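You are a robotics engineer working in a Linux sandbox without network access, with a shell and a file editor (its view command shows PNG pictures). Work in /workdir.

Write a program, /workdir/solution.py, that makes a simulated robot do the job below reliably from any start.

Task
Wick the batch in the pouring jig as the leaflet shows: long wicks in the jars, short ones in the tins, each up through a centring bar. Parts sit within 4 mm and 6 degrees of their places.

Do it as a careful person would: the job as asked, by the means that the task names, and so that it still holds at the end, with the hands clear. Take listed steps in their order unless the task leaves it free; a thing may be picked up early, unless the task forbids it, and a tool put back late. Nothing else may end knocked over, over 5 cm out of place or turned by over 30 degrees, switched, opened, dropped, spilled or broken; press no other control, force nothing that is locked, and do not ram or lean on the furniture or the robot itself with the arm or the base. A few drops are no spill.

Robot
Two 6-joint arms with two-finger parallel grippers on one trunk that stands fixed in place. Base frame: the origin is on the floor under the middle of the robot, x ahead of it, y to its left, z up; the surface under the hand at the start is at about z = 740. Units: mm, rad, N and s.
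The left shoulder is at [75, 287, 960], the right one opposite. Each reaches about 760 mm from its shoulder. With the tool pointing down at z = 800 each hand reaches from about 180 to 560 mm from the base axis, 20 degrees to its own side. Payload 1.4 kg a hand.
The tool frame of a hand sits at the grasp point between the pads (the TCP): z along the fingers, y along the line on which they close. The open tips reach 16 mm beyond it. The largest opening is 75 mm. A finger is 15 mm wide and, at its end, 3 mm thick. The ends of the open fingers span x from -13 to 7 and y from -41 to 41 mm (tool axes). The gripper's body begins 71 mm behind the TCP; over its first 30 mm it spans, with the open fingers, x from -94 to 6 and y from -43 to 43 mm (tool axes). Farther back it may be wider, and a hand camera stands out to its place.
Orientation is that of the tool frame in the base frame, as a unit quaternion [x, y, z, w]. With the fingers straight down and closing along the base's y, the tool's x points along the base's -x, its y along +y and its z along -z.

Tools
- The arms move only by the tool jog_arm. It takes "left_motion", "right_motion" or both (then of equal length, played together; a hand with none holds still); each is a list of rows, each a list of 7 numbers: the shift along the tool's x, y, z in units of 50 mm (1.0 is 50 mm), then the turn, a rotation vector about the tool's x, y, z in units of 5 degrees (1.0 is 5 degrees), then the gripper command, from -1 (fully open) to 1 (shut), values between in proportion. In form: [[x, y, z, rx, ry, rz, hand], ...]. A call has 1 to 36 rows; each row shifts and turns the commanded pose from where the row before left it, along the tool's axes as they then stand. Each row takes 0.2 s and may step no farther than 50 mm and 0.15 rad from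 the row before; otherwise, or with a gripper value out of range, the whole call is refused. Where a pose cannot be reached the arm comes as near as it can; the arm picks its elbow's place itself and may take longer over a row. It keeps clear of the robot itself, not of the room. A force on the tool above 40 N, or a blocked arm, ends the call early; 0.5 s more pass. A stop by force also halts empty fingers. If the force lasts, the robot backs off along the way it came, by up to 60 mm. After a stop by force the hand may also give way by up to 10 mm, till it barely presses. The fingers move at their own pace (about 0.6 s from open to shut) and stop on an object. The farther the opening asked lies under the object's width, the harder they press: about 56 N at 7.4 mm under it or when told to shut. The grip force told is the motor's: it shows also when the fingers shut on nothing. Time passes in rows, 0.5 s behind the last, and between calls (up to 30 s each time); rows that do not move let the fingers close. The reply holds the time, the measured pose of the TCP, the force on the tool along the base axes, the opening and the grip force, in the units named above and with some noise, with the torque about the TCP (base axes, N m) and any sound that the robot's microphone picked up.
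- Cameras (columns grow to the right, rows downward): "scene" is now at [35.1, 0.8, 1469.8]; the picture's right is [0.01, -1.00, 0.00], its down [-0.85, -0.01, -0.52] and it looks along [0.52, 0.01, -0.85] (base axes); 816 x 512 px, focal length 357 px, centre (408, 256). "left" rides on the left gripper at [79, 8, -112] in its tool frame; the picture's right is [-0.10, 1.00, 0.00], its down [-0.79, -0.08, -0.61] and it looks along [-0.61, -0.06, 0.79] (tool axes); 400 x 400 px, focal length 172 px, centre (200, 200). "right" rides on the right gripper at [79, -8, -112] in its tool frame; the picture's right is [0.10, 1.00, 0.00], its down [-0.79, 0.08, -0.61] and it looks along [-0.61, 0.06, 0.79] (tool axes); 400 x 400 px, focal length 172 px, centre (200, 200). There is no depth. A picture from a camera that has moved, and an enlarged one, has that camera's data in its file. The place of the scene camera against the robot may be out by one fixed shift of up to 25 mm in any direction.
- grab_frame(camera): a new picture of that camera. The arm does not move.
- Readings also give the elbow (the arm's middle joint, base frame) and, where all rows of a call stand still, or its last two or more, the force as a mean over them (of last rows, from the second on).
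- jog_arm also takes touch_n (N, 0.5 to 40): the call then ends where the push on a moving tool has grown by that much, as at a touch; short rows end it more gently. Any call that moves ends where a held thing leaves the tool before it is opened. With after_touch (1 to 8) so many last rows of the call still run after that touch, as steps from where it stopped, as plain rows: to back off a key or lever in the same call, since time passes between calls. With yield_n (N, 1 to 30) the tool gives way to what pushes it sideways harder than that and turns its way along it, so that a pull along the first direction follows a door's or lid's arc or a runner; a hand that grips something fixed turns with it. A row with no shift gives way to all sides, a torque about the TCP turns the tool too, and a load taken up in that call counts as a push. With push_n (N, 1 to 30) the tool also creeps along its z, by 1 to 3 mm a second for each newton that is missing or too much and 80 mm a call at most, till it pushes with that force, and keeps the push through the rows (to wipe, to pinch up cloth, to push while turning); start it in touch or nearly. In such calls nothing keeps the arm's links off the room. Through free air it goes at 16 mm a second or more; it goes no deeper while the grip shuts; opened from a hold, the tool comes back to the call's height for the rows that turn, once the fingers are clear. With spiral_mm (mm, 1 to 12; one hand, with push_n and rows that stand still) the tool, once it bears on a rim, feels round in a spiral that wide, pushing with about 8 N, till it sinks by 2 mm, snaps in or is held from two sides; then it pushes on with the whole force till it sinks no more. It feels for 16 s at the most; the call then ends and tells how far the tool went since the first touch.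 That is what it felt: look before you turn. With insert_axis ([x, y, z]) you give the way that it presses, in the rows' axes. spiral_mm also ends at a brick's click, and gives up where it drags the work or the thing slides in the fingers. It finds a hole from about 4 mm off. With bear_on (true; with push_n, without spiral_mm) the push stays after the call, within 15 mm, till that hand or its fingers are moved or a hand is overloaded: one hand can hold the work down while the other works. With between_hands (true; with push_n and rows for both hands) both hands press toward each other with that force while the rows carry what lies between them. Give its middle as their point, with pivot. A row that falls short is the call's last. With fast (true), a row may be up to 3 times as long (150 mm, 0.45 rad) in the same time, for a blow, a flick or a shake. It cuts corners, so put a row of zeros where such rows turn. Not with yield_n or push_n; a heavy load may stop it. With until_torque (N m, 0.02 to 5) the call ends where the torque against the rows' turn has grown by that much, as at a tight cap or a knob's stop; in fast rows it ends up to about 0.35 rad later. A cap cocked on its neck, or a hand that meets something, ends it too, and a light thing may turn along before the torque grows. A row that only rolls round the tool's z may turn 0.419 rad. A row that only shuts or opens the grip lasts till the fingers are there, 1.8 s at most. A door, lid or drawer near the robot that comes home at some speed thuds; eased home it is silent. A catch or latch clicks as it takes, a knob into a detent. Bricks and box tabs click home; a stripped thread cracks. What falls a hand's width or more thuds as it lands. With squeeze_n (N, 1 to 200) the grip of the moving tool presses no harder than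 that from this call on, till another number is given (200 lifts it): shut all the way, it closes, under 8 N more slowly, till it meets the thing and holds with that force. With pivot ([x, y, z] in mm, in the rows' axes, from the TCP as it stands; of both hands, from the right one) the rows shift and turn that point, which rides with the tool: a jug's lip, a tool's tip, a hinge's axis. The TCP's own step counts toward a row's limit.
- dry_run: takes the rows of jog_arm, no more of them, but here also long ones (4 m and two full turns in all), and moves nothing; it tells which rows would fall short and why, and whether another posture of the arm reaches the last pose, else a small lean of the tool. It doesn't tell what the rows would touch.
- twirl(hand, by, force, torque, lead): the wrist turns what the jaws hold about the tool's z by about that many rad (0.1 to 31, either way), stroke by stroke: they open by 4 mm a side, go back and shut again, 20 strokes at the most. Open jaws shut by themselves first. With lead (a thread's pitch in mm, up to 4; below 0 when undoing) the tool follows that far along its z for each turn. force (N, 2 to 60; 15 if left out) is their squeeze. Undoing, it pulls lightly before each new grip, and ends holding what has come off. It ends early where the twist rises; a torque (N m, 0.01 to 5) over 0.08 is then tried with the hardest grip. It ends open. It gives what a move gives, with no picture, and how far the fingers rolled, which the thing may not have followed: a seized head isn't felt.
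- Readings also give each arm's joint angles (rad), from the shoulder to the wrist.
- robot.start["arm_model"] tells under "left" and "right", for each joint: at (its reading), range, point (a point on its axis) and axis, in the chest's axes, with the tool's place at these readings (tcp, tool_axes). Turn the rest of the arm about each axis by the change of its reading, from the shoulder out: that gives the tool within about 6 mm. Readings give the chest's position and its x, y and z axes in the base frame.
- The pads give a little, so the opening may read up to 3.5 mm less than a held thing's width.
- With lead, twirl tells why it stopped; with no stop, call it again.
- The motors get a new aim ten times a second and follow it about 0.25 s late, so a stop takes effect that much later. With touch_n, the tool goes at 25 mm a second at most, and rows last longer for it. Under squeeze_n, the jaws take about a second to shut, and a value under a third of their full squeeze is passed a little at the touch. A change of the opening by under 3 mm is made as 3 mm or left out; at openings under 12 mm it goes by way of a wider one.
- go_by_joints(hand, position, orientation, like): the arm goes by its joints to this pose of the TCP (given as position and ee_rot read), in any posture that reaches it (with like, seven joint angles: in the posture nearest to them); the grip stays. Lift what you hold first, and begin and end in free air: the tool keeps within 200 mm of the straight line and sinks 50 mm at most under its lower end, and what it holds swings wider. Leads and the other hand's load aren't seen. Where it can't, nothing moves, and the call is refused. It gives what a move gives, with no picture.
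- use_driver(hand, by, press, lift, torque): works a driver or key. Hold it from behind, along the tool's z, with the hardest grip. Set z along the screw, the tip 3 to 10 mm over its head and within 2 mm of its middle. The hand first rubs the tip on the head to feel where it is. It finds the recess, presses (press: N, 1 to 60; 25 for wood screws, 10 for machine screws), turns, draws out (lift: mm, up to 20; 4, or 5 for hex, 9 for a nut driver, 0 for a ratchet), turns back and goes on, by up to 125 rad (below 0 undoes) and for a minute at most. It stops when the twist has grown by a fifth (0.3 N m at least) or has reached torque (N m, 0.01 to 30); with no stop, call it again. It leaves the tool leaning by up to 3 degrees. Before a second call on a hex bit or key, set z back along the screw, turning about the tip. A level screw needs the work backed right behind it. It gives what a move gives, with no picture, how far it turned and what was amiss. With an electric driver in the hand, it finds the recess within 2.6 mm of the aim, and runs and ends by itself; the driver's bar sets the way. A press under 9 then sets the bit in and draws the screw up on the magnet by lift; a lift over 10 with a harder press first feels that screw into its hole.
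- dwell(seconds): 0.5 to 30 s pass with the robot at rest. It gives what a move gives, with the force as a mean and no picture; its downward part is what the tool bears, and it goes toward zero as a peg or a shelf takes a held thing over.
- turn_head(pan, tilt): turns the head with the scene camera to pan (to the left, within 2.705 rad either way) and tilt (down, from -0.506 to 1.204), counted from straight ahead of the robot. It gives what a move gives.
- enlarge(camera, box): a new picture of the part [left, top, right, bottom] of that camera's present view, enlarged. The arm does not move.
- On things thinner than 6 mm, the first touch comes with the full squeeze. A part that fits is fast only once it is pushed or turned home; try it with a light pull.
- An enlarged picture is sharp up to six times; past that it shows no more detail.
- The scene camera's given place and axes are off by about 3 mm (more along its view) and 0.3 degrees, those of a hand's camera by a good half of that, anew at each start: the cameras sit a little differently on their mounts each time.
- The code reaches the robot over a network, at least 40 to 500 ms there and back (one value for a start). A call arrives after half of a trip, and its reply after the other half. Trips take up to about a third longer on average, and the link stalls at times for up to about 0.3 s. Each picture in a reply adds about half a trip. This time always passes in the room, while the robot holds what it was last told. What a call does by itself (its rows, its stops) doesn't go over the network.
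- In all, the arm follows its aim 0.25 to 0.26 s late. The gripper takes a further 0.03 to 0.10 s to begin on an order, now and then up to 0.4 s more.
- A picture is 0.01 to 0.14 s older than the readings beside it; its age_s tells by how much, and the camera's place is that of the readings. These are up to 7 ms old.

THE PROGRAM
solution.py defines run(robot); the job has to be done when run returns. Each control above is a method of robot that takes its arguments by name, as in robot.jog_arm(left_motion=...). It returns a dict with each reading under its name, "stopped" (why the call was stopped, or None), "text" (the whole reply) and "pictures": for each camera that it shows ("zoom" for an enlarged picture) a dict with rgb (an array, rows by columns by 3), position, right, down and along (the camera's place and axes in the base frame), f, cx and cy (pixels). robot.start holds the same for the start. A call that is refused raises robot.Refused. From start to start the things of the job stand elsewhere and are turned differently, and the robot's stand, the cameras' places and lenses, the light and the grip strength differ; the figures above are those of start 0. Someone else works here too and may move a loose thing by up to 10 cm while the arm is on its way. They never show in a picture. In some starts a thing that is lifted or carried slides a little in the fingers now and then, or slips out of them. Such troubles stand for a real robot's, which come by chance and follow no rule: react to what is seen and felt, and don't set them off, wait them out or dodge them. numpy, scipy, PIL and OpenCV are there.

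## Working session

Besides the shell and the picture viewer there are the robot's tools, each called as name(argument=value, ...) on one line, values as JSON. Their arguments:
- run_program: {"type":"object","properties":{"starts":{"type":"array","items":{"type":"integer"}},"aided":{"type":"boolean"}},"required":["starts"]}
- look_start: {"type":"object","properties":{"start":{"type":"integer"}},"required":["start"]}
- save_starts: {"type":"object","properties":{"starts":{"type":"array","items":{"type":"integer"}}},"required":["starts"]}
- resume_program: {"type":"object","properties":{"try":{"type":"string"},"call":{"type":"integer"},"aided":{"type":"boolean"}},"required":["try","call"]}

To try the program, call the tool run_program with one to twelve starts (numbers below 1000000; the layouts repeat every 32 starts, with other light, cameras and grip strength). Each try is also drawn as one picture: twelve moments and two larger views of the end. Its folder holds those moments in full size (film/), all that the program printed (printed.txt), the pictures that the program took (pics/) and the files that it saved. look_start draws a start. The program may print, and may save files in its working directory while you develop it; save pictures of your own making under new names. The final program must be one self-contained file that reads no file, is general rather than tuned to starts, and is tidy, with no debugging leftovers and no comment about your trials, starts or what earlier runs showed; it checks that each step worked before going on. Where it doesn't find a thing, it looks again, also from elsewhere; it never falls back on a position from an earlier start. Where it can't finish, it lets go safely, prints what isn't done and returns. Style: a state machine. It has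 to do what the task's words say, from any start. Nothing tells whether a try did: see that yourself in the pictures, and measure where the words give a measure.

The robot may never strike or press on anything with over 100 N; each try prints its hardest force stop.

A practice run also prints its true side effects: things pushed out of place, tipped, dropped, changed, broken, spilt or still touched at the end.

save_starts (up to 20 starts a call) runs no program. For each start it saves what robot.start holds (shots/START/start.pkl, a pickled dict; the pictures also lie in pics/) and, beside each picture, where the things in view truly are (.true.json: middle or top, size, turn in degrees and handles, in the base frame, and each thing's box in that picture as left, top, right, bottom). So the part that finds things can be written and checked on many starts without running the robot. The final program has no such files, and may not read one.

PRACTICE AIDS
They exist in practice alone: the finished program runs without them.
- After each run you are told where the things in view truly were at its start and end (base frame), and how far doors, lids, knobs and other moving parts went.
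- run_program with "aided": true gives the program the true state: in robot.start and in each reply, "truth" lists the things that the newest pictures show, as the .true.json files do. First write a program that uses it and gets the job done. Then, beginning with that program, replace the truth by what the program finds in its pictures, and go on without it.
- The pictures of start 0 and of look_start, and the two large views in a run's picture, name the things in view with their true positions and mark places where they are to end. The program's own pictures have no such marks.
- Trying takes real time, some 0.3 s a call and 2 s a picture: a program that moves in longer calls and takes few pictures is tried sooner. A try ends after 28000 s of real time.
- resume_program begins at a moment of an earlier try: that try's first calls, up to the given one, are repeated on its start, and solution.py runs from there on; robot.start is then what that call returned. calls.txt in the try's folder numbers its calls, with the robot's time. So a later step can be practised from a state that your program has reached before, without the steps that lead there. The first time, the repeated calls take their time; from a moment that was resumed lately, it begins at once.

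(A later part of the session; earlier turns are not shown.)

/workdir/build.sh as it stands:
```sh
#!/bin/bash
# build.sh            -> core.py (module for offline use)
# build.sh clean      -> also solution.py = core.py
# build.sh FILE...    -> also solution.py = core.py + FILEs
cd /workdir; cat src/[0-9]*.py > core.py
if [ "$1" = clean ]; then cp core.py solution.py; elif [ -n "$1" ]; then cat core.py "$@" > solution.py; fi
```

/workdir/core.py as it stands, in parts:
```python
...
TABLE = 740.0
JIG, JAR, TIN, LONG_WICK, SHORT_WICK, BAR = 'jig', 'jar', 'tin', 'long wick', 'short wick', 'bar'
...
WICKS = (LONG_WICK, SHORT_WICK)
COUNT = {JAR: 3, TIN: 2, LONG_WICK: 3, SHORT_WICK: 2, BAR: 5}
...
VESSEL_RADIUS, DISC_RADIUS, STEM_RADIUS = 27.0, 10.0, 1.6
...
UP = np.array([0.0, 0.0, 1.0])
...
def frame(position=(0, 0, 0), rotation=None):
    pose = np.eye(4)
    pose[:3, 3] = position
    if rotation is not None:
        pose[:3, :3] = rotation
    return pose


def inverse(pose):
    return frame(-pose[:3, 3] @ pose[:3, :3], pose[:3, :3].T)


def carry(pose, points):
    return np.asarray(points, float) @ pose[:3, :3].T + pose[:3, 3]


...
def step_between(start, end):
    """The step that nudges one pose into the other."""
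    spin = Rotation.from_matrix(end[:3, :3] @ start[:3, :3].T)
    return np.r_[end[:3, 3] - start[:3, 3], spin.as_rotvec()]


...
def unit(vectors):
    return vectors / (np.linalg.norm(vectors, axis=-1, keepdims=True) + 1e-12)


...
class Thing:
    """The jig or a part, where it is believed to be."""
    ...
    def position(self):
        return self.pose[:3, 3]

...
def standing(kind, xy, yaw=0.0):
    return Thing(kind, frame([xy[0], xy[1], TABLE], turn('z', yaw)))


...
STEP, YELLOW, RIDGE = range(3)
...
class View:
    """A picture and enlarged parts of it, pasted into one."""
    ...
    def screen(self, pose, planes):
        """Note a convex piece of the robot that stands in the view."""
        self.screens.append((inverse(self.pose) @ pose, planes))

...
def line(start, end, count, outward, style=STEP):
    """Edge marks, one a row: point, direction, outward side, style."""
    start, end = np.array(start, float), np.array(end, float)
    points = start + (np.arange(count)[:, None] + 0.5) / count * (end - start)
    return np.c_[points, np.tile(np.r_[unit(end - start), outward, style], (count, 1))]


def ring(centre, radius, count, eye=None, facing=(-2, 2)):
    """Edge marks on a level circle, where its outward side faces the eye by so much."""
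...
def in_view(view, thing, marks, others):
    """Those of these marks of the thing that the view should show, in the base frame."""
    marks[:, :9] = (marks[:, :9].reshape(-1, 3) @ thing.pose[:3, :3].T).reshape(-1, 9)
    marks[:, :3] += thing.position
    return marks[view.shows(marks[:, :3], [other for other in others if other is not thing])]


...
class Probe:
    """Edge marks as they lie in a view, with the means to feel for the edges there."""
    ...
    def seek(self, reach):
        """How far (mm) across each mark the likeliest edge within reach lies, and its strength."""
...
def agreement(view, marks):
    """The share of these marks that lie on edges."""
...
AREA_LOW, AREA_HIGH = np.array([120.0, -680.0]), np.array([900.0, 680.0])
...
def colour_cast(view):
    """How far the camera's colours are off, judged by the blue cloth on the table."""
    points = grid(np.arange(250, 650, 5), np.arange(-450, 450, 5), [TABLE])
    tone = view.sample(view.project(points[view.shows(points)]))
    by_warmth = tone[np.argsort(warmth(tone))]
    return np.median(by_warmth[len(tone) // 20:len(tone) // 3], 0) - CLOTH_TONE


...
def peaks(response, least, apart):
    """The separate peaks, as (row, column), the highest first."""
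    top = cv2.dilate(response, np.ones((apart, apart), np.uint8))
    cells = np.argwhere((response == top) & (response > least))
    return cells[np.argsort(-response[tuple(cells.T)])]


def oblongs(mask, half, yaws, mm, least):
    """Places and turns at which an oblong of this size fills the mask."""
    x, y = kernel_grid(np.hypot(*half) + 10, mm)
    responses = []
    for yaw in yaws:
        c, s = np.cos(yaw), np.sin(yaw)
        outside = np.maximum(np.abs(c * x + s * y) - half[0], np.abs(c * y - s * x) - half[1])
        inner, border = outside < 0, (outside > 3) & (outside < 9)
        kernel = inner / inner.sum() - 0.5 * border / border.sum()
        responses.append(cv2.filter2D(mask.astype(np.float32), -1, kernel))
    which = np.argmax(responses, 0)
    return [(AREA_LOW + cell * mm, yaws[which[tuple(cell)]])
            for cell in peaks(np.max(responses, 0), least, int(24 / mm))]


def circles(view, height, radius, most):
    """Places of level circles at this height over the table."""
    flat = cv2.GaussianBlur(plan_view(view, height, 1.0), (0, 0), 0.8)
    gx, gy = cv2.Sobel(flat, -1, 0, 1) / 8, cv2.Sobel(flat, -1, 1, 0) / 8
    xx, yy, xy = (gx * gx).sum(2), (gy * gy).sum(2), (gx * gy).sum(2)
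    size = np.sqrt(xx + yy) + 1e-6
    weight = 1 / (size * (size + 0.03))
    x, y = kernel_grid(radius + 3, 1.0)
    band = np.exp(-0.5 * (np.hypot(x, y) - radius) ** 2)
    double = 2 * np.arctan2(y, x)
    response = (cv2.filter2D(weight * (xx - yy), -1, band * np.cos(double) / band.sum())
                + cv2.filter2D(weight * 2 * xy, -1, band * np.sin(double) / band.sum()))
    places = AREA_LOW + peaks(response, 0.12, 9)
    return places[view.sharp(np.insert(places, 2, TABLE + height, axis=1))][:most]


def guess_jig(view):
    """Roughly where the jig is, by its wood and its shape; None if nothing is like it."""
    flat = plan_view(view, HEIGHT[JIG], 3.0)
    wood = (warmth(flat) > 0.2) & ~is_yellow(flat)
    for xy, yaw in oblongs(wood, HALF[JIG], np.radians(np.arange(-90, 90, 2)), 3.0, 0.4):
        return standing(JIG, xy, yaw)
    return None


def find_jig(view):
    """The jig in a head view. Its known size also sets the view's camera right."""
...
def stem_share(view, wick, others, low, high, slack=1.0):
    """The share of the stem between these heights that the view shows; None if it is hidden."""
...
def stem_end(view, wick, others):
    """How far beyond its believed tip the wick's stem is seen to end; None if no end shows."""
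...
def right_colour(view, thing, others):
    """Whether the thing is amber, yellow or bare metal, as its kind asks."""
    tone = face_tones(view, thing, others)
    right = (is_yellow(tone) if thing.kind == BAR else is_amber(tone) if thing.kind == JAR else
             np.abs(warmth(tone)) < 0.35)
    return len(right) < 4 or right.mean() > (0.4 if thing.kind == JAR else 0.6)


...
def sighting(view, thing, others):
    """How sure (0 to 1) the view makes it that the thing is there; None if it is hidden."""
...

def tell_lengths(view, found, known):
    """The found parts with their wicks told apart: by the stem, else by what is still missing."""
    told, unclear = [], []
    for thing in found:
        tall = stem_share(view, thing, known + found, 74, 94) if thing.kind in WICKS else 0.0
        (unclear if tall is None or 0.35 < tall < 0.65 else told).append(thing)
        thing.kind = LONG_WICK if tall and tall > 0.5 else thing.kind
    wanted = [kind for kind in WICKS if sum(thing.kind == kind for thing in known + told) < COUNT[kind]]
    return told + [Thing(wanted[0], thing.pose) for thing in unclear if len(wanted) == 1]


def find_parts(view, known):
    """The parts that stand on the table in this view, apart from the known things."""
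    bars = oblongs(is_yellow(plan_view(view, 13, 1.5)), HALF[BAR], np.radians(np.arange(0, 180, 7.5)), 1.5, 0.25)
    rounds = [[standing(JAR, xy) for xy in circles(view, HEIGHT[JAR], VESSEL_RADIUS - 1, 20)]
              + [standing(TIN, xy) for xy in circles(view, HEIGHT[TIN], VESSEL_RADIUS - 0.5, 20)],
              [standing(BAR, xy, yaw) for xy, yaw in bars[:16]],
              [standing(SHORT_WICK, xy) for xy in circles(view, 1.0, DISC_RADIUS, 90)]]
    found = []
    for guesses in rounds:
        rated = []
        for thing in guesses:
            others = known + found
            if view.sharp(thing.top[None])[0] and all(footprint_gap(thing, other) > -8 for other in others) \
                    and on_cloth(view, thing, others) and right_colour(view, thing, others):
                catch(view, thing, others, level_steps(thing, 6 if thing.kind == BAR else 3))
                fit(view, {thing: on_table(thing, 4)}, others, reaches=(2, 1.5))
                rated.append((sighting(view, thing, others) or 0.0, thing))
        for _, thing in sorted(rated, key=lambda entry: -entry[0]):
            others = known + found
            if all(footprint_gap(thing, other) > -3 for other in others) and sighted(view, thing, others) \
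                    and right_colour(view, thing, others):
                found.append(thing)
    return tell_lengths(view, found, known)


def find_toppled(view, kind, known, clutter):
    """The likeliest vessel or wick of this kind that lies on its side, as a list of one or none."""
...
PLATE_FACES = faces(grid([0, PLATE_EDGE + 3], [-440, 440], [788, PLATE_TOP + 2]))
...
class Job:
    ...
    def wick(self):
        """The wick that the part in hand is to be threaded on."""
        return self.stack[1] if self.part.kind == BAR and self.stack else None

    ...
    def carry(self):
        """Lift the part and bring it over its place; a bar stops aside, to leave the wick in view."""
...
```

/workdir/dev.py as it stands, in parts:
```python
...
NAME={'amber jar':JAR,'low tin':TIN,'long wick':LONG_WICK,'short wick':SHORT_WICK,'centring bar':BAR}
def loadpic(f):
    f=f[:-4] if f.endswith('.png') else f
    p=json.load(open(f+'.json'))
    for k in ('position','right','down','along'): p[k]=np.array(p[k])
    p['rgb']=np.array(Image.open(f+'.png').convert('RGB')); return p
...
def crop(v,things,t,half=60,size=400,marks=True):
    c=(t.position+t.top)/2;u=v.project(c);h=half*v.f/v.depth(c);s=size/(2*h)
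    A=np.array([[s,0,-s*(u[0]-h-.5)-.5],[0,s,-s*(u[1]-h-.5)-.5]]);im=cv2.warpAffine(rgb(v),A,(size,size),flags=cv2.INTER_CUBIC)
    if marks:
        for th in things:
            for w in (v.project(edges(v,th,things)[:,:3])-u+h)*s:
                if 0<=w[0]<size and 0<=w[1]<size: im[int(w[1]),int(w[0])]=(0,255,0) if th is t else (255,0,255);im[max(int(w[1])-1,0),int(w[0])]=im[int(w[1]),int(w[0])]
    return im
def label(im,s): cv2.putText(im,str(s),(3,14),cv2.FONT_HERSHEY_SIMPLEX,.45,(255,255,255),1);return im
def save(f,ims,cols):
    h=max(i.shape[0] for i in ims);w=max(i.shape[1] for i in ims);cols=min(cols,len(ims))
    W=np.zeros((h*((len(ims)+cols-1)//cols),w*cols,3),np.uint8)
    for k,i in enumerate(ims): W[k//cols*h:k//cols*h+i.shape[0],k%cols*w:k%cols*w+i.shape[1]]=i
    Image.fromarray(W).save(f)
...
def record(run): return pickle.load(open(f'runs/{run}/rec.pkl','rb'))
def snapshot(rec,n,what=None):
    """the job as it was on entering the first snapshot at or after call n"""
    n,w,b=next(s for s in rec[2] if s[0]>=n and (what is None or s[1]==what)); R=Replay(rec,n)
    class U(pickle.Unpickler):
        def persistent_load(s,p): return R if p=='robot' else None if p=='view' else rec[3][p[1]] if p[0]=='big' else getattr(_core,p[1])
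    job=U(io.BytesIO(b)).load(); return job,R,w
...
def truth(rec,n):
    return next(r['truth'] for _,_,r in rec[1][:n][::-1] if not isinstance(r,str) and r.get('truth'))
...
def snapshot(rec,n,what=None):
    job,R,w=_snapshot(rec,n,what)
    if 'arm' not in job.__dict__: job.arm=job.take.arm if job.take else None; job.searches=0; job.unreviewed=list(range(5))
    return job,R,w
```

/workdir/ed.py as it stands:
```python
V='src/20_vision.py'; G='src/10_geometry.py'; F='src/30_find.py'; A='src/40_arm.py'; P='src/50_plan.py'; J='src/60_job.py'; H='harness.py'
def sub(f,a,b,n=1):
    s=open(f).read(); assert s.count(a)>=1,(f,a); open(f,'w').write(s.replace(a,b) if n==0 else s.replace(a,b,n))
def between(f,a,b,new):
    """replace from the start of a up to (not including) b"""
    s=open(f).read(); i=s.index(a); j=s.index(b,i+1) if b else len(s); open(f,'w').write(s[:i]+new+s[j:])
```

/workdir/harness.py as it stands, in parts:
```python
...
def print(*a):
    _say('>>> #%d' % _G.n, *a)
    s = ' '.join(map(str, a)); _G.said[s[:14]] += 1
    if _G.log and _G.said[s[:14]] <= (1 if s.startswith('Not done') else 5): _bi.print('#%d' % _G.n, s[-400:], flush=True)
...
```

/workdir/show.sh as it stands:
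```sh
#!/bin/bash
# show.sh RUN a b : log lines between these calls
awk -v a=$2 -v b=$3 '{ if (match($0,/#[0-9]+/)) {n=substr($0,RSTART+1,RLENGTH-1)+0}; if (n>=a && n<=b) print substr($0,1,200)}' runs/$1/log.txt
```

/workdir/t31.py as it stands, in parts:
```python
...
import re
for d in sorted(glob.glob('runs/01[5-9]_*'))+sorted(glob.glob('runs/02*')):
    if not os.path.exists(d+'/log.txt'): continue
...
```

```bash
cd /workdir; export OMP_NUM_THREADS=1 OPENBLAS_NUM_THREADS=1; cat > e.py <<'E'
from ed import *
between(F,"    responses = []\n    for yaw in yaws:","def circles",'''    best, turns = np.zeros(mask.shape, np.float32), np.zeros(mask.shape)
    for yaw in yaws:
        c, s = np.cos(yaw), np.sin(yaw)
        outside = np.maximum(np.abs(c * x + s * y) - half[0], np.abs(c * y - s * x) - half[1])
        inner, border = outside < 0, (outside > 3) & (outside < 9)
        response = cv2.filter2D(mask.astype(np.float32), -1, inner / inner.sum() - 0.5 * border / border.sum())
        turns[response > best] = yaw
        best = np.maximum(best, response)
    return [(AREA_LOW + cell * mm, turns[tuple(cell)]) for cell in peaks(best, least, int(24 / mm))]


''')
sub(F,"def guess_jig(view):",'''def wick_places(view):
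    """The clearest circles of a wick's foot, and then those fainter ones that have a stem over them."""
    places = circles(view, 1.0, DISC_RADIUS, 1500)
    stems = [line(foot + 14 * UP, foot + 66 * UP, 8, np.cross(UP, unit(view.eye - foot)), RIDGE)
             for foot in np.insert(places[70:], 2, TABLE, axis=1)]
    if not stems:
        return places
    strength = np.median(Probe(view, np.vstack(stems)).seek(2.0)[1].reshape(-1, 8), 1)
    return np.vstack([places[:70], places[70:][np.argsort(-strength)[:50]]])


def guess_jig(view):''')
sub(F,"for xy in circles(view, 1.0, DISC_RADIUS, 90)]]","for xy in wick_places(view)]]")
E
python e.py; ./build.sh; cat > t51.py <<'E'
from dev import *
import resource
fs=sorted(glob.glob('runs/021_start95/pics/*_zoom.png'))
v=View([loadpic(f) for f in fs[:6]]); v.tone-=colour_cast(v); jig=find_jig(v)
t=time.process_time(); parts=find_parts(v,[jig]); print(time.process_time()-t,[(p.kind,p.position[:2].round()) for p in parts])
w=standing(SHORT_WICK,jig.position[:2]+(60,62)); c=wick_places(v); d=np.hypot(*(c-w.position[:2]).T); print(len(c),d.min(),d.argmin())
t=time.process_time(); print(find_toppled(v,SHORT_WICK,[jig]+parts,np.zeros((0,3))),time.process_time()-t,'mem',resource.getrusage(0).ru_maxrss/1e3)
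E
python t51.py; cat t22.py; ls runs | tr '\n' ' '; du -sh runs; df -h /workdir | tail -1; free -m
```

```text
1.6443920140000001 [('jar', array([540., 138.])), ('tin', array([ 526., -114.])), ('jar', array([625., 231.])), ('tin', array([ 292., -390.])), ('jar', array([ 531., -209.])), ('bar', array([ 294., -214.])), ('bar', array([280., 237.])), ('bar', array([ 260., -106.])), ('bar', array([293.,  90.])), ('bar', array([314., -44.])), ('short wick', array([435., 260.])), ('short wick', array([487.,  43.])), ('long wick', array([ 280., -270.])), ('long wick', array([ 509., -307.])), ('long wick', array([ 396., -294.]))]
120 0.5776307271052284 71
[] 2.6527507219999995 mem 218.488
# survey views of runs with the found things: RUN[:n]
from dev import *
ims=[]
for a in sys.argv[1:]:
    run,n=(a+':0').split(':')[:2]; rec=record(run); n=int(n)
    def tiles(n):
        while not (rec[1][n][0]=='enlarge' and rec[1][n][1]['camera']=='scene'): n+=1
        return View([reply(l[2])['pictures']['zoom'] for l in rec[1][n:n+6]])
    v=tiles(0); g=v.pose; v.tone-=colour_cast(v); jig=find_jig(v); fix=v.pose@inverse(g); known=[jig]
    if n:
        job,R,_=snapshot(rec,n,'survey'); v=tiles(R.n); v.pose=fix@v.pose; v.tone-=colour_cast(v); known=[jig]+sum(job.stacks,[])
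    t0=time.time(); F=find_parts(v,known); ar,cl=surroundings(v,F+known,heading(jig.pose))
    print(a,dict(collections.Counter(t.kind for t in F)),colour_cast(tiles(0)),len(ar),ar[:,2].max(),'%.1fs'%(time.time()-t0))
    im=overlay(v,F+known)
    for u in v.project(ar[::3]): cv2.circle(im,(int(u[0]),int(u[1])),2,(255,0,0),-1)
    ims.append(cv2.resize(im,None,fx=800/im.shape[1],fy=800/im.shape[1],interpolation=cv2.INTER_AREA))
save('v/m.png',ims,2)
003_start0 004_start0 005_start0 005_start1 006_start0 007_start0 007_start1 007_start10 007_start11 007_start2 007_start3 007_start4 007_start5 007_start6 007_start7 007_start8 007_start9 008_start0 009_start0 010_start5 011_start3 012_start3 013_start3 014_start0 014_start5 015_start12 015_start13 015_start14 015_start2 015_start47 015_start48 016_start12 018_start17 019_start13 019_start14 019_start15 019_start17 019_start2 019_start20 019_start23 019_start24 019_start25 019_start26 019_start48 019_start9 020_start65 020_start66 020_start68 020_start70 020_start71 020_start72 020_start73 020_start74 020_start75 020_start81 020_start82 020_start90 021_start12 021_start73 021_start74 021_start81 021_start83 021_start85 021_start86 021_start91 021_start92 021_start93 021_start94 021_start95 7.4G	runs
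/dev/vda        252G  9.6G   72G  12% /
               total        used        free      shared  buff/cache   available
Mem:            3984         385        3442          13         400        3598
Swap:              0           0           0
```

```bash
cd /workdir; export OMP_NUM_THREADS=1 OPENBLAS_NUM_THREADS=1; cat > t52.py <<'E'
from dev import *
import multiprocessing as mp
def one(run):
    fs=[f for f in sorted(glob.glob(f'{run}/pics/*_zoom.png'))[:6]]
    try:
        v=View([loadpic(f) for f in fs]); v.tone-=colour_cast(v); jig=find_jig(v); v.screen(frame(),PLATE_FACES)
        parts=find_parts(v,[jig]); c=collections.Counter(p.kind for p in parts)
        return run, {k:c[k]-n for k,n in COUNT.items() if c[k]!=n}
    except Exception as e: return run, repr(e)
runs=sorted(glob.glob('runs/007_*')+glob.glob('runs/01[4-9]_*')+glob.glob('runs/02*'))
with mp.Pool(2) as p:
    R=p.map(one,runs)
print(len(R),[(r[5:],d) for r,d in R if d])
E
time python t52.py
```

```text
58 [('007_start0', {'tin': -1, 'long wick': -1, 'bar': -2}), ('007_start1', {'jar': -1, 'long wick': -1, 'short wick': -1, 'bar': -4}), ('007_start10', {'jar': -2, 'long wick': -1, 'bar': -3}), ('007_start11', {'long wick': -2, 'bar': -5}), ('007_start2', {'jar': -1, 'tin': -1, 'long wick': -2, 'bar': -4}), ('007_start3', {'jar': -1, 'long wick': -1, 'short wick': -1, 'bar': -3}), ('007_start4', {'jar': -1, 'long wick': -2, 'bar': -5}), ('007_start5', {'jar': -1, 'long wick': -1, 'bar': -5}), ('007_start6', {'short wick': -2, 'bar': -4}), ('007_start7', {'long wick': -3, 'short wick': -1, 'bar': -3}), ('007_start8', {'tin': -1, 'long wick': -1, 'short wick': -1, 'bar': -4}), ('007_start9', {'long wick': -2, 'short wick': -1, 'bar': -5}), ('014_start0', {'tin': -1}), ('014_start5', {'long wick':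 1}), ('018_start17', "IndexError('list index out of range')"), ('019_start15', {'short wick': 1}), ('019_start17', {'long wick': 1}), ('019_start23', {'long wick': 1}), ('019_start26', {'long wick': 1, 'short wick': -1}), ('020_start90', {'short wick': -1}), ('021_start86', {'short wick': 1}), ('021_start91', {'short wick': 1})]
real	1m18.053s
user	2m20.793s
sys	0m1.894s
```

```bash
cd /workdir; export OMP_NUM_THREADS=1 OPENBLAS_NUM_THREADS=1; cat t46.py; grep -n -E ">>>|CHOOSE" runs/021_start81/log.txt | cut -c1-150 | tail -32
```

```text
from dev import *
import core
rec=record('020_start81'); job,R,_=snapshot(rec,0,'choose')
bar=min((t for t in job.loose if t.kind==BAR),key=lambda t:t.position[0]); print(bar.position,np.degrees(heading(bar.pose)),job.base,[a.name for a in job.arms],[a.base for a in job.arms])
print([(t['centre'],t['yaw']) for t in truth(rec,12) if t['name']=='centring bar'])
ob=job.obstacles(bar).near(bar.position); arm=job.arms[0]
for ends in (0,1):
  for k in (0,1):
    az=heading(bar.pose)+k*np.pi+ends*np.pi/2
    for slide in ((-3,-7) if ends else (-28,-22,0,22,28)):
        row=[]
        for tilt in range(-56,57,8):
            pose=grasp_pose(bar,az,Style(np.radians(tilt),ends,slide))
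            row.append('%5.2f/%3.0f'%(min(arm.leeway(pose),arm.leeway(hover_pose(bar,pose))),ob.gap(pose,75 if ends else 29)))
        print(ends,'%4.0f'%np.degrees(wrap(az)),'%3d'%slide,' '.join(row))
j,v=head(rec,40); save('v/m.png',[crop(v,j.things,bar,150,700)],1)
6:#29 t=43 CHOOSE tin at [638.8 233.7] -> 3 left tilt 32 az 30/15 open 74 gap 13/6
18:#67 t=98 CHOOSE tin at [557.8  93.9] -> 1 left tilt -12 az -135/-105 open 74 gap 14/6
30:#103 t=157 CHOOSE jar at [428.2 438.3] -> 0 left tilt 0 az -60/0 open 74 gap 18/15
42:#132 t=200 CHOOSE jar at [386.3 191.9] -> 2 left tilt 0 az 60/90 open 74 gap 44/18
54:#161 t=243 CHOOSE jar at [572.1 379.7] -> 4 left tilt 24 az 15/-15 open 74 gap 20/34
66:#194 t=292 CHOOSE short wick at [294.5 492.3] -> 3 left tilt 0 az 120/90 open 30 gap 49/9
81:#231 t=351 CHOOSE short wick at [304.7 348.5] -> 1 left tilt 0 az -15/-75 open 30 gap 14/11
96:#266 t=404 CHOOSE long wick at [611.2  23.4] -> 4 left tilt 38 az -30/-30 open 30 gap 21/9
111:#304 t=461 CHOOSE long wick at [631.3  66.1] -> [407.3 101.6 740. ] left tilt 38 az -30/15 open 30 gap 28/52
123:#335 t=507 CHOOSE long wick at [406.4 100.3] -> 2 left tilt 0 az 60/-75 open 30 gap 63/9
138:#377 t=569 CHOOSE long wick at [784.6 213.5] -> [407.3 101.6 740. ] left tilt 72 az -15/-75 open 30 gap 14/18
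151:#409 t=624 CHOOSE long wick at [408.7  98.4] -> 0 left tilt 0 az 60/0 open 30 gap 60/9
166:#442 t=673 CHOOSE bar at [457.4 120.8] -> 1 left tilt 0 az -109/45 open 40 gap 26/23
185:#482 t=739 CHOOSE bar at [314.  270.4] -> 3 left tilt 8 az 58/45 open 40 gap 14/23
204:#523 t=802 CHOOSE bar at [244.4 436.6] -> 2 left tilt -12 az 55/45 open 40 gap 22/39
221:>>> #559 Trying again: the bar did not come down into its place
236:#588 t=897 CHOOSE bar at [639.8 -37. ] -> [396.1 180.8 740. ] left tilt 50 az -55/30 ENDS SLIDE open 75 gap 9/11
248:#629 t=965 CHOOSE bar at [393.4 178.5] -> 0 left tilt 0 az -59/45 open 40 gap 38/37
268:>>> #669 Setback: no hand can take the bar
270:>>> #676 Setback: no hand can take the bar
272:>>> #682 Setback: no hand can take the bar
274:>>> #688 Setback: no hand can take the bar
276:>>> #694 Setback: no hand can take the bar
278:>>> #700 Setback: no hand can take the bar
280:>>> #706 Setback: no hand can take the bar
282:>>> #712 Setback: no hand can take the bar
284:>>> #718 Setback: no hand can take the bar
286:>>> #724 Setback: no hand can take the bar
288:>>> #730 Setback: no hand can take the bar
290:>>> #736 Setback: no hand can take the bar
291:>>> #736 Not done: pocket 5 has no bar in place
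292:>>> #736 END t=1032 real 968 cpu 106
```

```bash
cd /workdir; export OMP_NUM_THREADS=1 OPENBLAS_NUM_THREADS=1; sed -i "s/rec=record('020_start81'); job,R,_=snapshot(rec,0,'choose')/rec=record('021_start81'); job,R,_=snapshot(rec,669,'choose')/; s/j,v=head(rec,40)/j,v=head(rec,669)/" t46.py; python t46.py
```

```text
[193.08 348.3  740.  ] 59.777208768062366 [17.73  4.28 -2.67] ['left'] [array([17.73,  4.28, -2.67])]
[([188.0, 345.0, 748.0], 60.0), ([239.0, 434.0, 748.0], 55.0), ([309.0, 267.0, 748.0], -122.0), ([453.0, 117.0, 748.0], 71.0), ([635.0, -41.0, 748.0], 35.0)]
0   60 -28  0.51/-37  0.61/-22  0.71/-17  0.61/-20  0.50/-18  0.39/-17  0.28/-19  0.17/-20  0.08/-20  0.00/-21 -0.05/-20 -0.07/-21 -0.04/-20  0.02/-21 -0.31/-26
0   60 -22  0.49/-37  0.59/-22  0.69/-14  0.64/-18  0.52/-18  0.41/-16  0.30/-19  0.19/-20  0.10/-21  0.01/-20 -0.05/-20 -0.07/-20 -0.06/-20  0.02/-19 -0.25/-26
0   60   0  0.42/-37  0.53/-22  0.63/ -7  0.73/-12  0.61/-13  0.49/-17  0.38/-19  0.26/-20  0.16/-20  0.06/-21 -0.02/-21 -0.08/-21 -0.11/-20 -0.08/-21  0.02/-26
0   60  22  0.35/-37  0.46/-22  0.57/ -7  0.68/ -6  0.70/ -6  0.58/-11  0.46/-18  0.34/-20  0.23/-20  0.12/-21  0.02/-21 -0.07/-21 -0.13/-21 -0.15/-21 -0.10/-26
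0   60  28  0.33/-37  0.44/-22  0.56/ -7  0.67/ -2  0.73/ -6  0.61/-10  0.48/-14  0.36/-19  0.25/-20  0.14/-21  0.03/-21 -0.06/-21 -0.13/-21 -0.16/-20 -0.13/-26
0 -120 -28  0.17/-37  0.06/-43 -0.03/-42 -0.09/-37 -0.12/-25 -0.09/-21 -0.20/-19 -0.37/-20 -0.50/-21 -0.61/-18 -0.70/-16 -0.78/-14 -0.84/-12 -0.90/-13 -0.95/ -7
0 -120 -22  0.19/-37  0.08/-41 -0.00/-46 -0.07/-36 -0.11/-25 -0.09/-21 -0.15/-19 -0.33/-20 -0.47/-21 -0.59/-19 -0.69/-18 -0.77/-14 -0.84/-13 -0.89/-14 -0.95/ -9
0 -120   0  0.28/-37  0.17/-41  0.08/-43 -0.00/-35 -0.07/-24 -0.09/-19 -0.06/-19 -0.16/-20 -0.35/-21 -0.50/-20 -0.62/-20 -0.72/-20 -0.80/-18 -0.87/-17 -0.93/-14
0 -120  22  0.35/-37  0.25/-42  0.16/-47  0.07/-35 -0.01/-24 -0.06/-16 -0.07/-19 -0.03/-20 -0.18/-21 -0.38/-20 -0.54/-20 -0.66/-19 -0.76/-19 -0.84/-19 -0.91/-19
0 -120  28  0.37/-37  0.27/-45  0.18/-43  0.09/-36  0.01/-24 -0.05/-17 -0.06/-19 -0.04/-20 -0.13/-21 -0.34/-20 -0.51/-20 -0.64/-20 -0.74/-20 -0.83/-19 -0.90/-20
1  150  -3  0.38/-42  0.28/-42  0.19/-43  0.11/-38  0.05/-25  0.01/-17  0.01/-19  0.05/-20 -0.02/-21 -0.20/-20 -0.35/-17 -0.48/-14 -0.59/-14 -0.69/-12 -0.77/-14
1  150  -7  0.36/-42  0.26/-39  0.18/-43  0.10/-35  0.04/-25  0.00/-17  0.01/-19  0.05/-20 -0.05/-21 -0.22/-19 -0.37/-15 -0.50/-13 -0.60/-14 -0.69/-11 -0.77/-13
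1  -30  -3  0.48/-37  0.59/-22  0.69/ -7  0.66/ -4  0.55/ -7  0.44/-12  0.33/-19  0.23/-20  0.14/-21  0.07/-21  0.01/-21 -0.01/-21  0.01/-20  0.07/-21 -0.24/-26
1  -30  -7  0.50/-37  0.60/-22  0.70/ -7  0.65/ -7  0.53/ -8  0.42/-14  0.32/-19  0.22/-20  0.13/-21  0.06/-21  0.01/-21 -0.00/-21  0.02/-21  0.03/-20 -0.28/-25
```

```bash
cd /workdir; export OMP_NUM_THREADS=1 OPENBLAS_NUM_THREADS=1; cat > t53.py <<'E'
from dev import *
ims=[]
for run in '014_start5 019_start15 019_start17 019_start23 019_start26 020_start90 021_start86 021_start91'.split():
    fs=sorted(glob.glob(f'runs/{run}/pics/*_zoom.png'))[:6]
    v=View([loadpic(f) for f in fs]); v.tone-=colour_cast(v); jig=find_jig(v); v.screen(frame(),PLATE_FACES)
    parts=find_parts(v,[jig]); W=[p for p in parts if p.kind in WICKS]
    for p in W[-3:]: ims.append(label(crop(v,[jig]+parts,p,60,200,False),'%s %s %.2f'%(run[-2:],p.kind[:5],sighting(v,p,[jig]+parts))))
    print(run,[(p.kind[:5],p.position[:2].round(),round(sighting(v,p,[jig]+parts),2)) for p in W])
save('v/w.png',ims,6)
E
python t53.py
```

```text
014_start5 [('long ', array([ 345., -151.]), 1.0), ('short', array([540., 410.]), 1.0), ('short', array([602., 256.]), 1.0), ('long ', array([ 284., -122.]), 1.0), ('long ', array([ 439., -173.]), 0.99), ('long ', array([657., -37.]), 0.8)]
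019_start15 [('short', array([305., 294.]), 0.98), ('long ', array([ 483., -272.]), 1.0), ('long ', array([ 400., -162.]), 1.0), ('short', array([597.,  79.]), 0.94), ('long ', array([ 402., -238.]), 0.99), ('short', array([652.,  99.]), 0.75)]
019_start17 [('short', array([297., 348.]), 1.0), ('short', array([287., 492.]), 1.0), ('long ', array([776., 212.]), 1.0), ('long ', array([603.,  22.]), 1.0), ('long ', array([623.,  65.]), 1.0), ('long ', array([521., 600.]), 0.73)]
019_start23 [('short', array([407., 191.]), 1.0), ('short', array([565., 384.]), 1.0), ('long ', array([ 428., -125.]), 1.0), ('long ', array([ 342., -123.]), 1.0), ('long ', array([ 474., -144.]), 0.94), ('long ', array([727., -37.]), 0.82)]
019_start26 [('long ', array([519., 257.]), 0.79), ('short', array([566., 199.]), 0.97), ('long ', array([ 444., -220.]), 1.0), ('long ', array([ 446., -160.]), 1.0), ('long ', array([ 331., -244.]), 0.94)]
020_start90 [('short', array([559., 189.]), 1.0), ('long ', array([ 325., -253.]), 1.0), ('long ', array([ 441., -169.]), 1.0), ('long ', array([ 438., -229.]), 0.99)]
021_start86 [('short', array([545., 220.]), 1.0), ('short', array([558., 305.]), 1.0), ('long ', array([ 391., -168.]), 0.94), ('long ', array([ 515., -149.]), 1.0), ('long ', array([ 438., -185.]), 0.98), ('short', array([646., -84.]), 0.78)]
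021_start91 [('short', array([545.,  23.]), 1.0), ('short', array([438., 176.]), 1.0), ('long ', array([ 280., -334.]), 1.0), ('long ', array([ 514., -267.]), 1.0), ('long ', array([ 391., -312.]), 0.99), ('short', array([545., -54.]), 0.71)]
```

View /workdir/v/m.png

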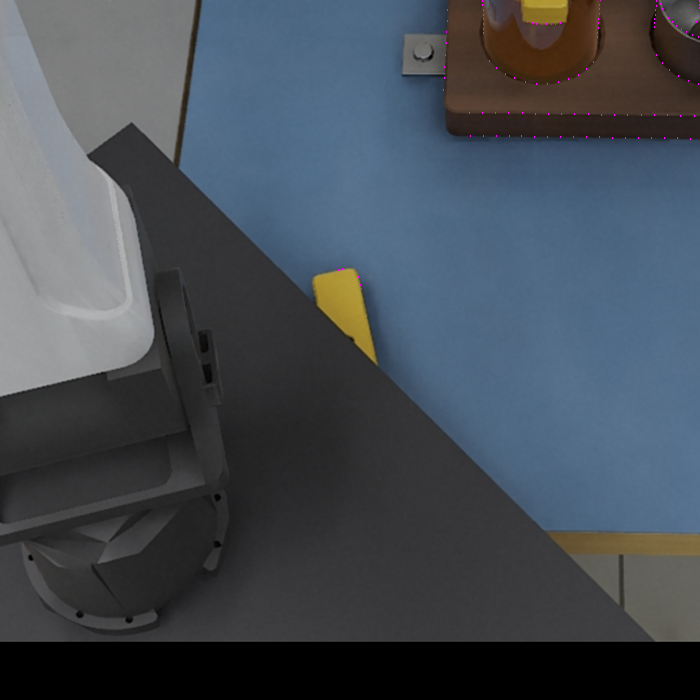

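View /workdir/v/w.png

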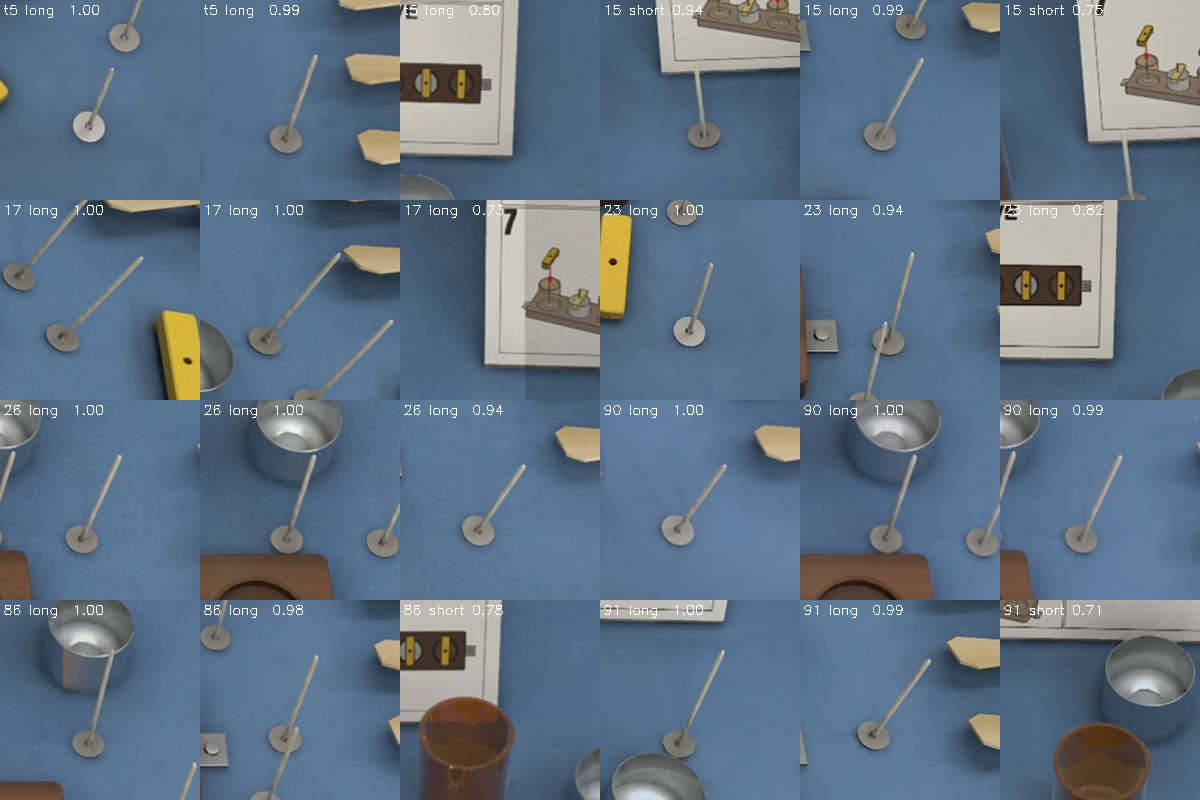

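```bash
cd /workdir; export OMP_NUM_THREADS=1 OPENBLAS_NUM_THREADS=1; cat > t53.py <<'E'
from dev import *
import multiprocessing as mp
def one(run):
    fs=sorted(glob.glob(f'{run}/pics/*_zoom.png'))[:6]
    if len(fs)<6: return []
    v=View([loadpic(f) for f in fs]); v.tone-=colour_cast(v); jig=find_jig(v); v.screen(frame(),PLATE_FACES)
    parts=find_parts(v,[jig]); W=[p for p in parts if p.kind in WICKS]; O=[jig]+parts; out=[]
    for p in W:
        eye=carry(inverse(p.pose),v.eye); m=in_view(v,p,ring(1.3*UP,DISC_RADIUS,32,eye,(-0.95,2)),O)
        s=Thing(SHORT_WICK,p.pose); l=Thing(LONG_WICK,p.pose); OO=[o for o in O if o is not p]
        out.append((run[5:],p.kind[:5],p.position[:2].round(),round(sighting(v,p,O),2),round(agreement(v,m),2),len(m),stem_share(v,p,O,74,94),stem_end(v,s,OO),stem_end(v,l,OO),crop(v,O,l,70,240,False)))
    return out
runs=sorted(glob.glob('runs/01[4-9]_*')+glob.glob('runs/02*'))
with mp.Pool(2) as p: R=sum(p.map(one,runs),[])
pickle.dump(R,open('wicks.pkl','wb'))
ims=[]
for r in R:
    tall=r[6]
    if r[3]<0.9 or r[4]<0.85 or tall is None or 0.15<tall<0.85: print(*r[:9]); ims.append(label(r[9],'%s %s'%(r[0],r[1])))
print(len(R)); save('v/w.png',ims,6)
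E
python t53.py
```

```text
014_start5 short [602. 256.] 1.0 1.0 29 0.25 0.2875548185678489 5.839137133241027
014_start5 long  [657. -37.] 0.8 0.62 29 1.0 None None
019_start15 short [652.  99.] 0.75 0.54 24 0.125 5.289978772626892 None
019_start17 long  [521. 600.] 0.73 0.55 29 0.75 None None
019_start23 long  [727. -37.] 0.82 0.66 29 1.0 None None
019_start24 long  [633. -93.] 0.94 1.0 29 0.8125 None None
019_start26 long  [519. 257.] 0.79 0.0 2 0.6875 None -2.8173823281024895
019_start9 long  [ 428. -369.] 0.94 1.0 28 0.8125 None 0.15419179208923128
020_start73 long  [ 407. -375.] 0.88 1.0 28 0.5 None -18.867967461702825
021_start73 long  [ 407. -375.] 0.88 1.0 28 0.5 None -18.86812166895245
021_start86 short [646. -84.] 0.78 0.0 0 0.0 1.7618855454409443 None
021_start91 short [545. -54.] 0.71 0.0 4 0.25 7.51213680605794 -18.919461346615073
230
```

View /workdir/v/w.png

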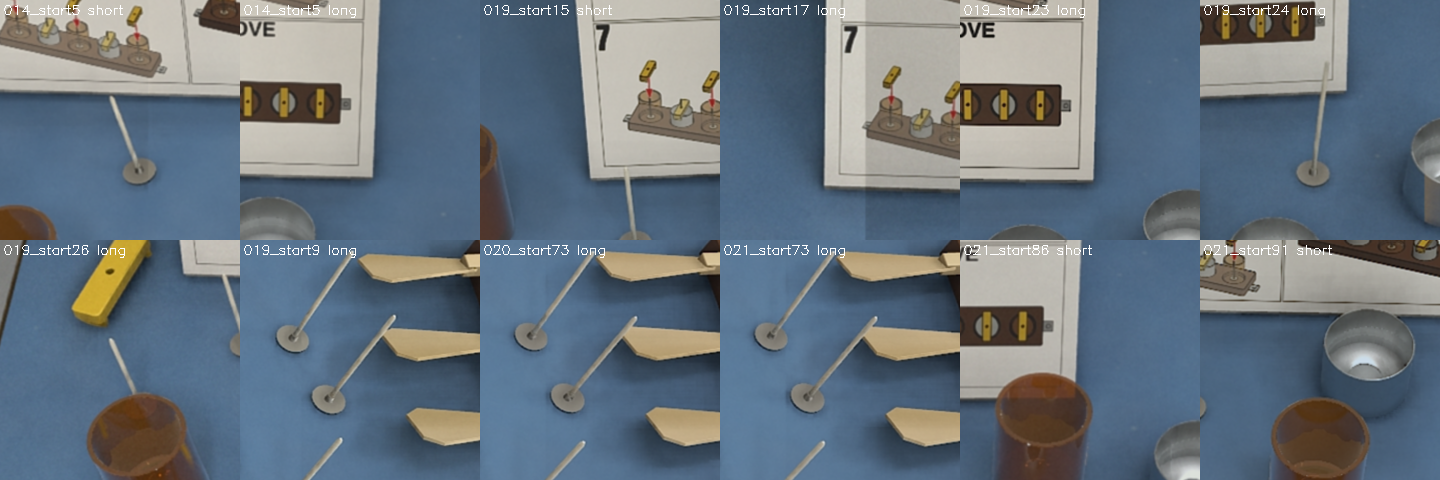

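```bash
cd /workdir; export OMP_NUM_THREADS=1 OPENBLAS_NUM_THREADS=1; cat > e.py <<'E'
from ed import *
sub(F,"def tell_lengths(",'''def foot_shows(view, wick, others):
    """Whether the view has the outline of the wick's foot, without which its place and length are guesses."""
    marks = ring(1.3 * UP, DISC_RADIUS, 32, carry(inverse(wick.pose), view.eye), (-0.95, 2))
    return agreement(view, in_view(view, wick, marks, others)) > 0.75


def tell_lengths(''')
sub(F,"""                    and right_colour(view, thing, others):
                found.append(thing)""","""                    and right_colour(view, thing, others) and (thing.kind not in WICKS or foot_shows(view, thing, others)):
                found.append(thing)""")
E
python e.py; ./build.sh; sed -i "s#glob.glob('runs/007_\*')+##" t52.py; python t52.py; ./show.sh 021_start81 1 30; grep -n "plate_shift" -r t4*.py | head
```

```text
46 [('014_start0', {'tin': -1}), ('018_start17', "IndexError('list index out of range')"), ('019_start26', {'short wick': -1}), ('020_start90', {'short wick': -1})]
#12 SURVEY {'jar': 3, 'tin': 2, 'bar': 5, 'short wick': 2, 'long wick': 3} [0, 0, 0, 0, 0]
  #16 cal left [ 0.   2.7 -0.8 -0.   2.1  2.8]
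  #20 cal left [-1.8  2.2 -4.6 -0.6  0.7 -0.2]
  #24 cal left [ 0.3 -2.7 -1.1  0.   0.  -0.5]
  #28 cal left [ 0.  -0.1  1.2 -0.   0.1  0.3]
#29 t=43 CHOOSE tin at [638.8 233.7] -> 3 left tilt 32 az 30/15 open 74 gap 13/6
t47.py:12:    print(run,'plate %.1f'%plate_shift(v),'parts',np.median(near,0) if near else '')
```

```bash
cd /workdir; export OMP_NUM_THREADS=1 OPENBLAS_NUM_THREADS=1; cat > t54.py <<'E'
from dev import *
for run in sorted(os.listdir('runs')):
    if not run.startswith('021') or run.endswith('95'): continue
    rec=record(run); job,R,_=snapshot(rec,0,'calibrate'); T=truth(rec,12)
    d=[]
    for p in job.loose:
        L=[t for t in T if NAME.get(t['name'])==p.kind]
        if L:
            t=min(L,key=lambda t:np.linalg.norm(p.middle-t['centre'])); d.append(p.middle-t['centre'])
    j2=snapshot(rec,0,'choose')[0]; j3=snapshot(rec,500,'choose')[0]
    print(run,'true shift',np.median(d,0),'prior',job.base,'cal',[a.base for a in j2.arms],'late',[a.base for a in j3.arms],'fix',step_between(frame([35,0,1470]),job.head_fix@frame([35,0,1470]))*[1,1,1,57,57,57])
E
python t54.py
```

```text
021_start12 true shift [-5.81 -7.49 -0.  ] prior [-6.  0.  0.] cal [array([-6.79, -9.56, -0.52]), array([-3.86, -7.58,  0.02])] late [array([ -7.02, -10.45,  -2.12]), array([ -0.96, -10.51,  -4.74])] fix [ -0.    -0.   -13.66  -0.06   0.02   0.  ]
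021_start73 true shift [-8.42 -3.85 -0.  ] prior [-8.  0.  0.] cal [array([ -5.12, -10.33,   0.52]), array([-10.68,  -7.49,  -1.86])] late [array([ 4.69, -5.04, -1.39]), array([-12.13,  -8.49,  -1.04])] fix [ -0.    -0.   -15.13  -0.03   0.12   0.  ]
021_start74 true shift [15.79 -5.44 -0.  ] prior [16.  0.  0.] cal [array([17.97, -7.55, -0.58]), array([19.14, -1.57,  1.67])] late [array([20.37, -6.27, -2.5 ]), array([28.31, -4.91, -5.26])] fix [ -0.01   0.   -12.64   0.13   0.16  -0.  ]
021_start81 true shift [ 5.01  3.33 -0.  ] prior [5. 0. 0.] cal [array([10.18,  1.01,  0.14])] late [array([17.17,  4.19, -2.75])] fix [ -0.01  -0.   -17.03   0.     0.1   -0.  ]
021_start83 true shift [15.62  2.88 -0.  ] prior [16.  0.  0.] cal [array([ 9.55,  8.63, -3.73]), array([13.5 ,  2.68, -1.12])] late [array([1.17, 6.38, 0.07]), array([10.3 ,  2.94, -1.88])] fix [ 0.    0.   -5.91  0.15 -0.07 -0.  ]
021_start85 true shift [  1.58 -16.92  -0.  ] prior [3. 0. 0.] cal [array([  4.72, -14.5 ,   1.34]), array([  6.49, -14.59,  -0.07])] late [array([ 15.85, -13.42,  -1.16]), array([  9.75, -18.13,  -4.29])] fix [ -0.01   0.   -16.74   0.09   0.21  -0.  ]
021_start86 true shift [-5.51  8.94 -0.  ] prior [-5.  0.  0.] cal [array([-8.23,  7.97, -1.86]), array([-3.4 , 12.33,  0.97])] late [array([-10.74,   9.26,  -1.45]), array([ 3.64, 10.18, -1.76])] fix [-0.    0.   -7.1   0.1   0.03 -0.  ]
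021_start91 true shift [ -2.69 -10.14  -0.  ] prior [-2.  0.  0.] cal [array([-8.72, -5.9 , -2.95]), array([ 0.86, -4.8 ,  0.01])] late [array([-19.39,  -9.13,  -0.43]), array([ 5.77, -9.25, -4.35])] fix [ -0.    -0.   -12.75  -0.01   0.05   0.  ]
021_start92 true shift [-7.74 -6.72 -0.  ] prior [-8.  0.  0.] cal [array([ -6.06, -14.41,   0.22]), array([-1.87, -7.83, -0.1 ])] late [array([ -2.64, -12.23,  -4.4 ]), array([  7.2 , -11.7 ,  -4.36])] fix [ 0.    0.   -8.53  0.02 -0.03 -0.  ]
021_start93 true shift [-8.75  2.21 -0.  ] prior [-8.  0.  0.] cal [array([-13.48,   3.93,  -2.8 ]), array([-8.8 ,  5.01, -0.59])] late [array([-20.47,   2.3 ,  -0.7 ]), array([-8.35,  2.73, -1.63])] fix [ -0.    -0.   -10.05  -0.06   0.04   0.  ]
021_start94 true shift [-7.85  4.31 -0.  ] prior [-8.  0.  0.] cal [array([-9.28,  0.78, -1.13]), array([-7.5 ,  9.72, -0.05])] late [array([-8.85,  2.68, -2.87]), array([-5.26,  8.4 , -4.84])] fix [-0.    0.   -7.12  0.03  0.02 -0.  ]
```

```bash
cd /workdir; export OMP_NUM_THREADS=1 OPENBLAS_NUM_THREADS=1; grep -n "base" src/*.py plansim.py dev.py | grep -v "^src/.*#"; cat plansim.py
```

```text
src/20_vision.py:165:    """Those of these marks of the thing that the view should show, in the base frame."""
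src/40_arm.py:111:        pose = shifted(nudge(pose, -self.errors[15:]), -self.base)
src/40_arm.py:123:    def base(self):
src/40_arm.py:281:        self.view.screen(frame(self.base), PLATE_FACES)
src/60_job.py:75:    def base(self):
src/60_job.py:76:        """Where the robot's base is against what the head camera shows."""
src/60_job.py:77:        return np.mean([arm.base for arm in self.arms], 0)
src/60_job.py:90:                         np.vstack([self.around, PLATE + self.base]), self.failed)
src/60_job.py:156:                        arm.base[0] = shift
src/60_job.py:169:        view.screen(frame(self.base), PLATE_FACES)
src/60_job.py:233:        return ~np.any([*hidden, blocked(eye - self.base, points - self.base, PLATE_FACES)], 0)
dev.py:59:    """picture of call number n (1-based)"""
dev.py:70:    v.screen(frame(job.base),PLATE_FACES); v.tone-=colour_cast(v); return job,v
from dev import *
import core
L=pickle.load(open('layouts.pkl','rb'))
class Fake:
    Refused=Refused
    def __init__(s,st): s.start=st
def make(s):
    job=Job(Fake(pickle.load(open('shots/0/start.pkl','rb'))))
    jp,parts,job.around,job.cloth=L[s]; job.jig=Thing(JIG,jp); job.loose=[Thing(k,p) for k,p in parts]; job.calibrated=True
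    return job
def sim(s):
    job=make(s); out=[]; t0=time.process_time(); core.print=lambda *a: out.append('!!'+' '.join(map(str,a))); gaps=[]; slow=0
    while True:
        t1=time.process_time(); r=job.choose(); slow=max(slow,time.process_time()-t1)
        if r is not State.APPROACH: break
        t,p,part=job.take,job.put,job.part; g=min(t.gap,p.gap); gaps.append(g)
        note='%s%s'%({JAR:'J',TIN:'T',LONG_WICK:'L',SHORT_WICK:'S',BAR:'B'}[part.kind],'>' if job.pocket is None else job.pocket)
        note+='%s%s%s'%('t%.0f'%np.degrees(t.style.tilt) if abs(t.style.tilt)>0.2 else '','E'*t.style.by_ends+'s'*(t.style.slide!=0),'g%.0f/%.0f'%(t.gap,p.gap) if g<7 else '')
        out.append(note); part.pose=job.target.pose
        if job.pocket is not None: job.loose.remove(part); job.stack.append(part)
    return '%2d %s | %.0fs max %.0f'%(s,' '.join(out),time.process_time()-t0,slow)
if __name__=='__main__':
    import multiprocessing as mp
    S=list(map(int,sys.argv[1:])) or range(32)
    for r in mp.Pool(2).imap(sim,S): print(r,flush=True)
```

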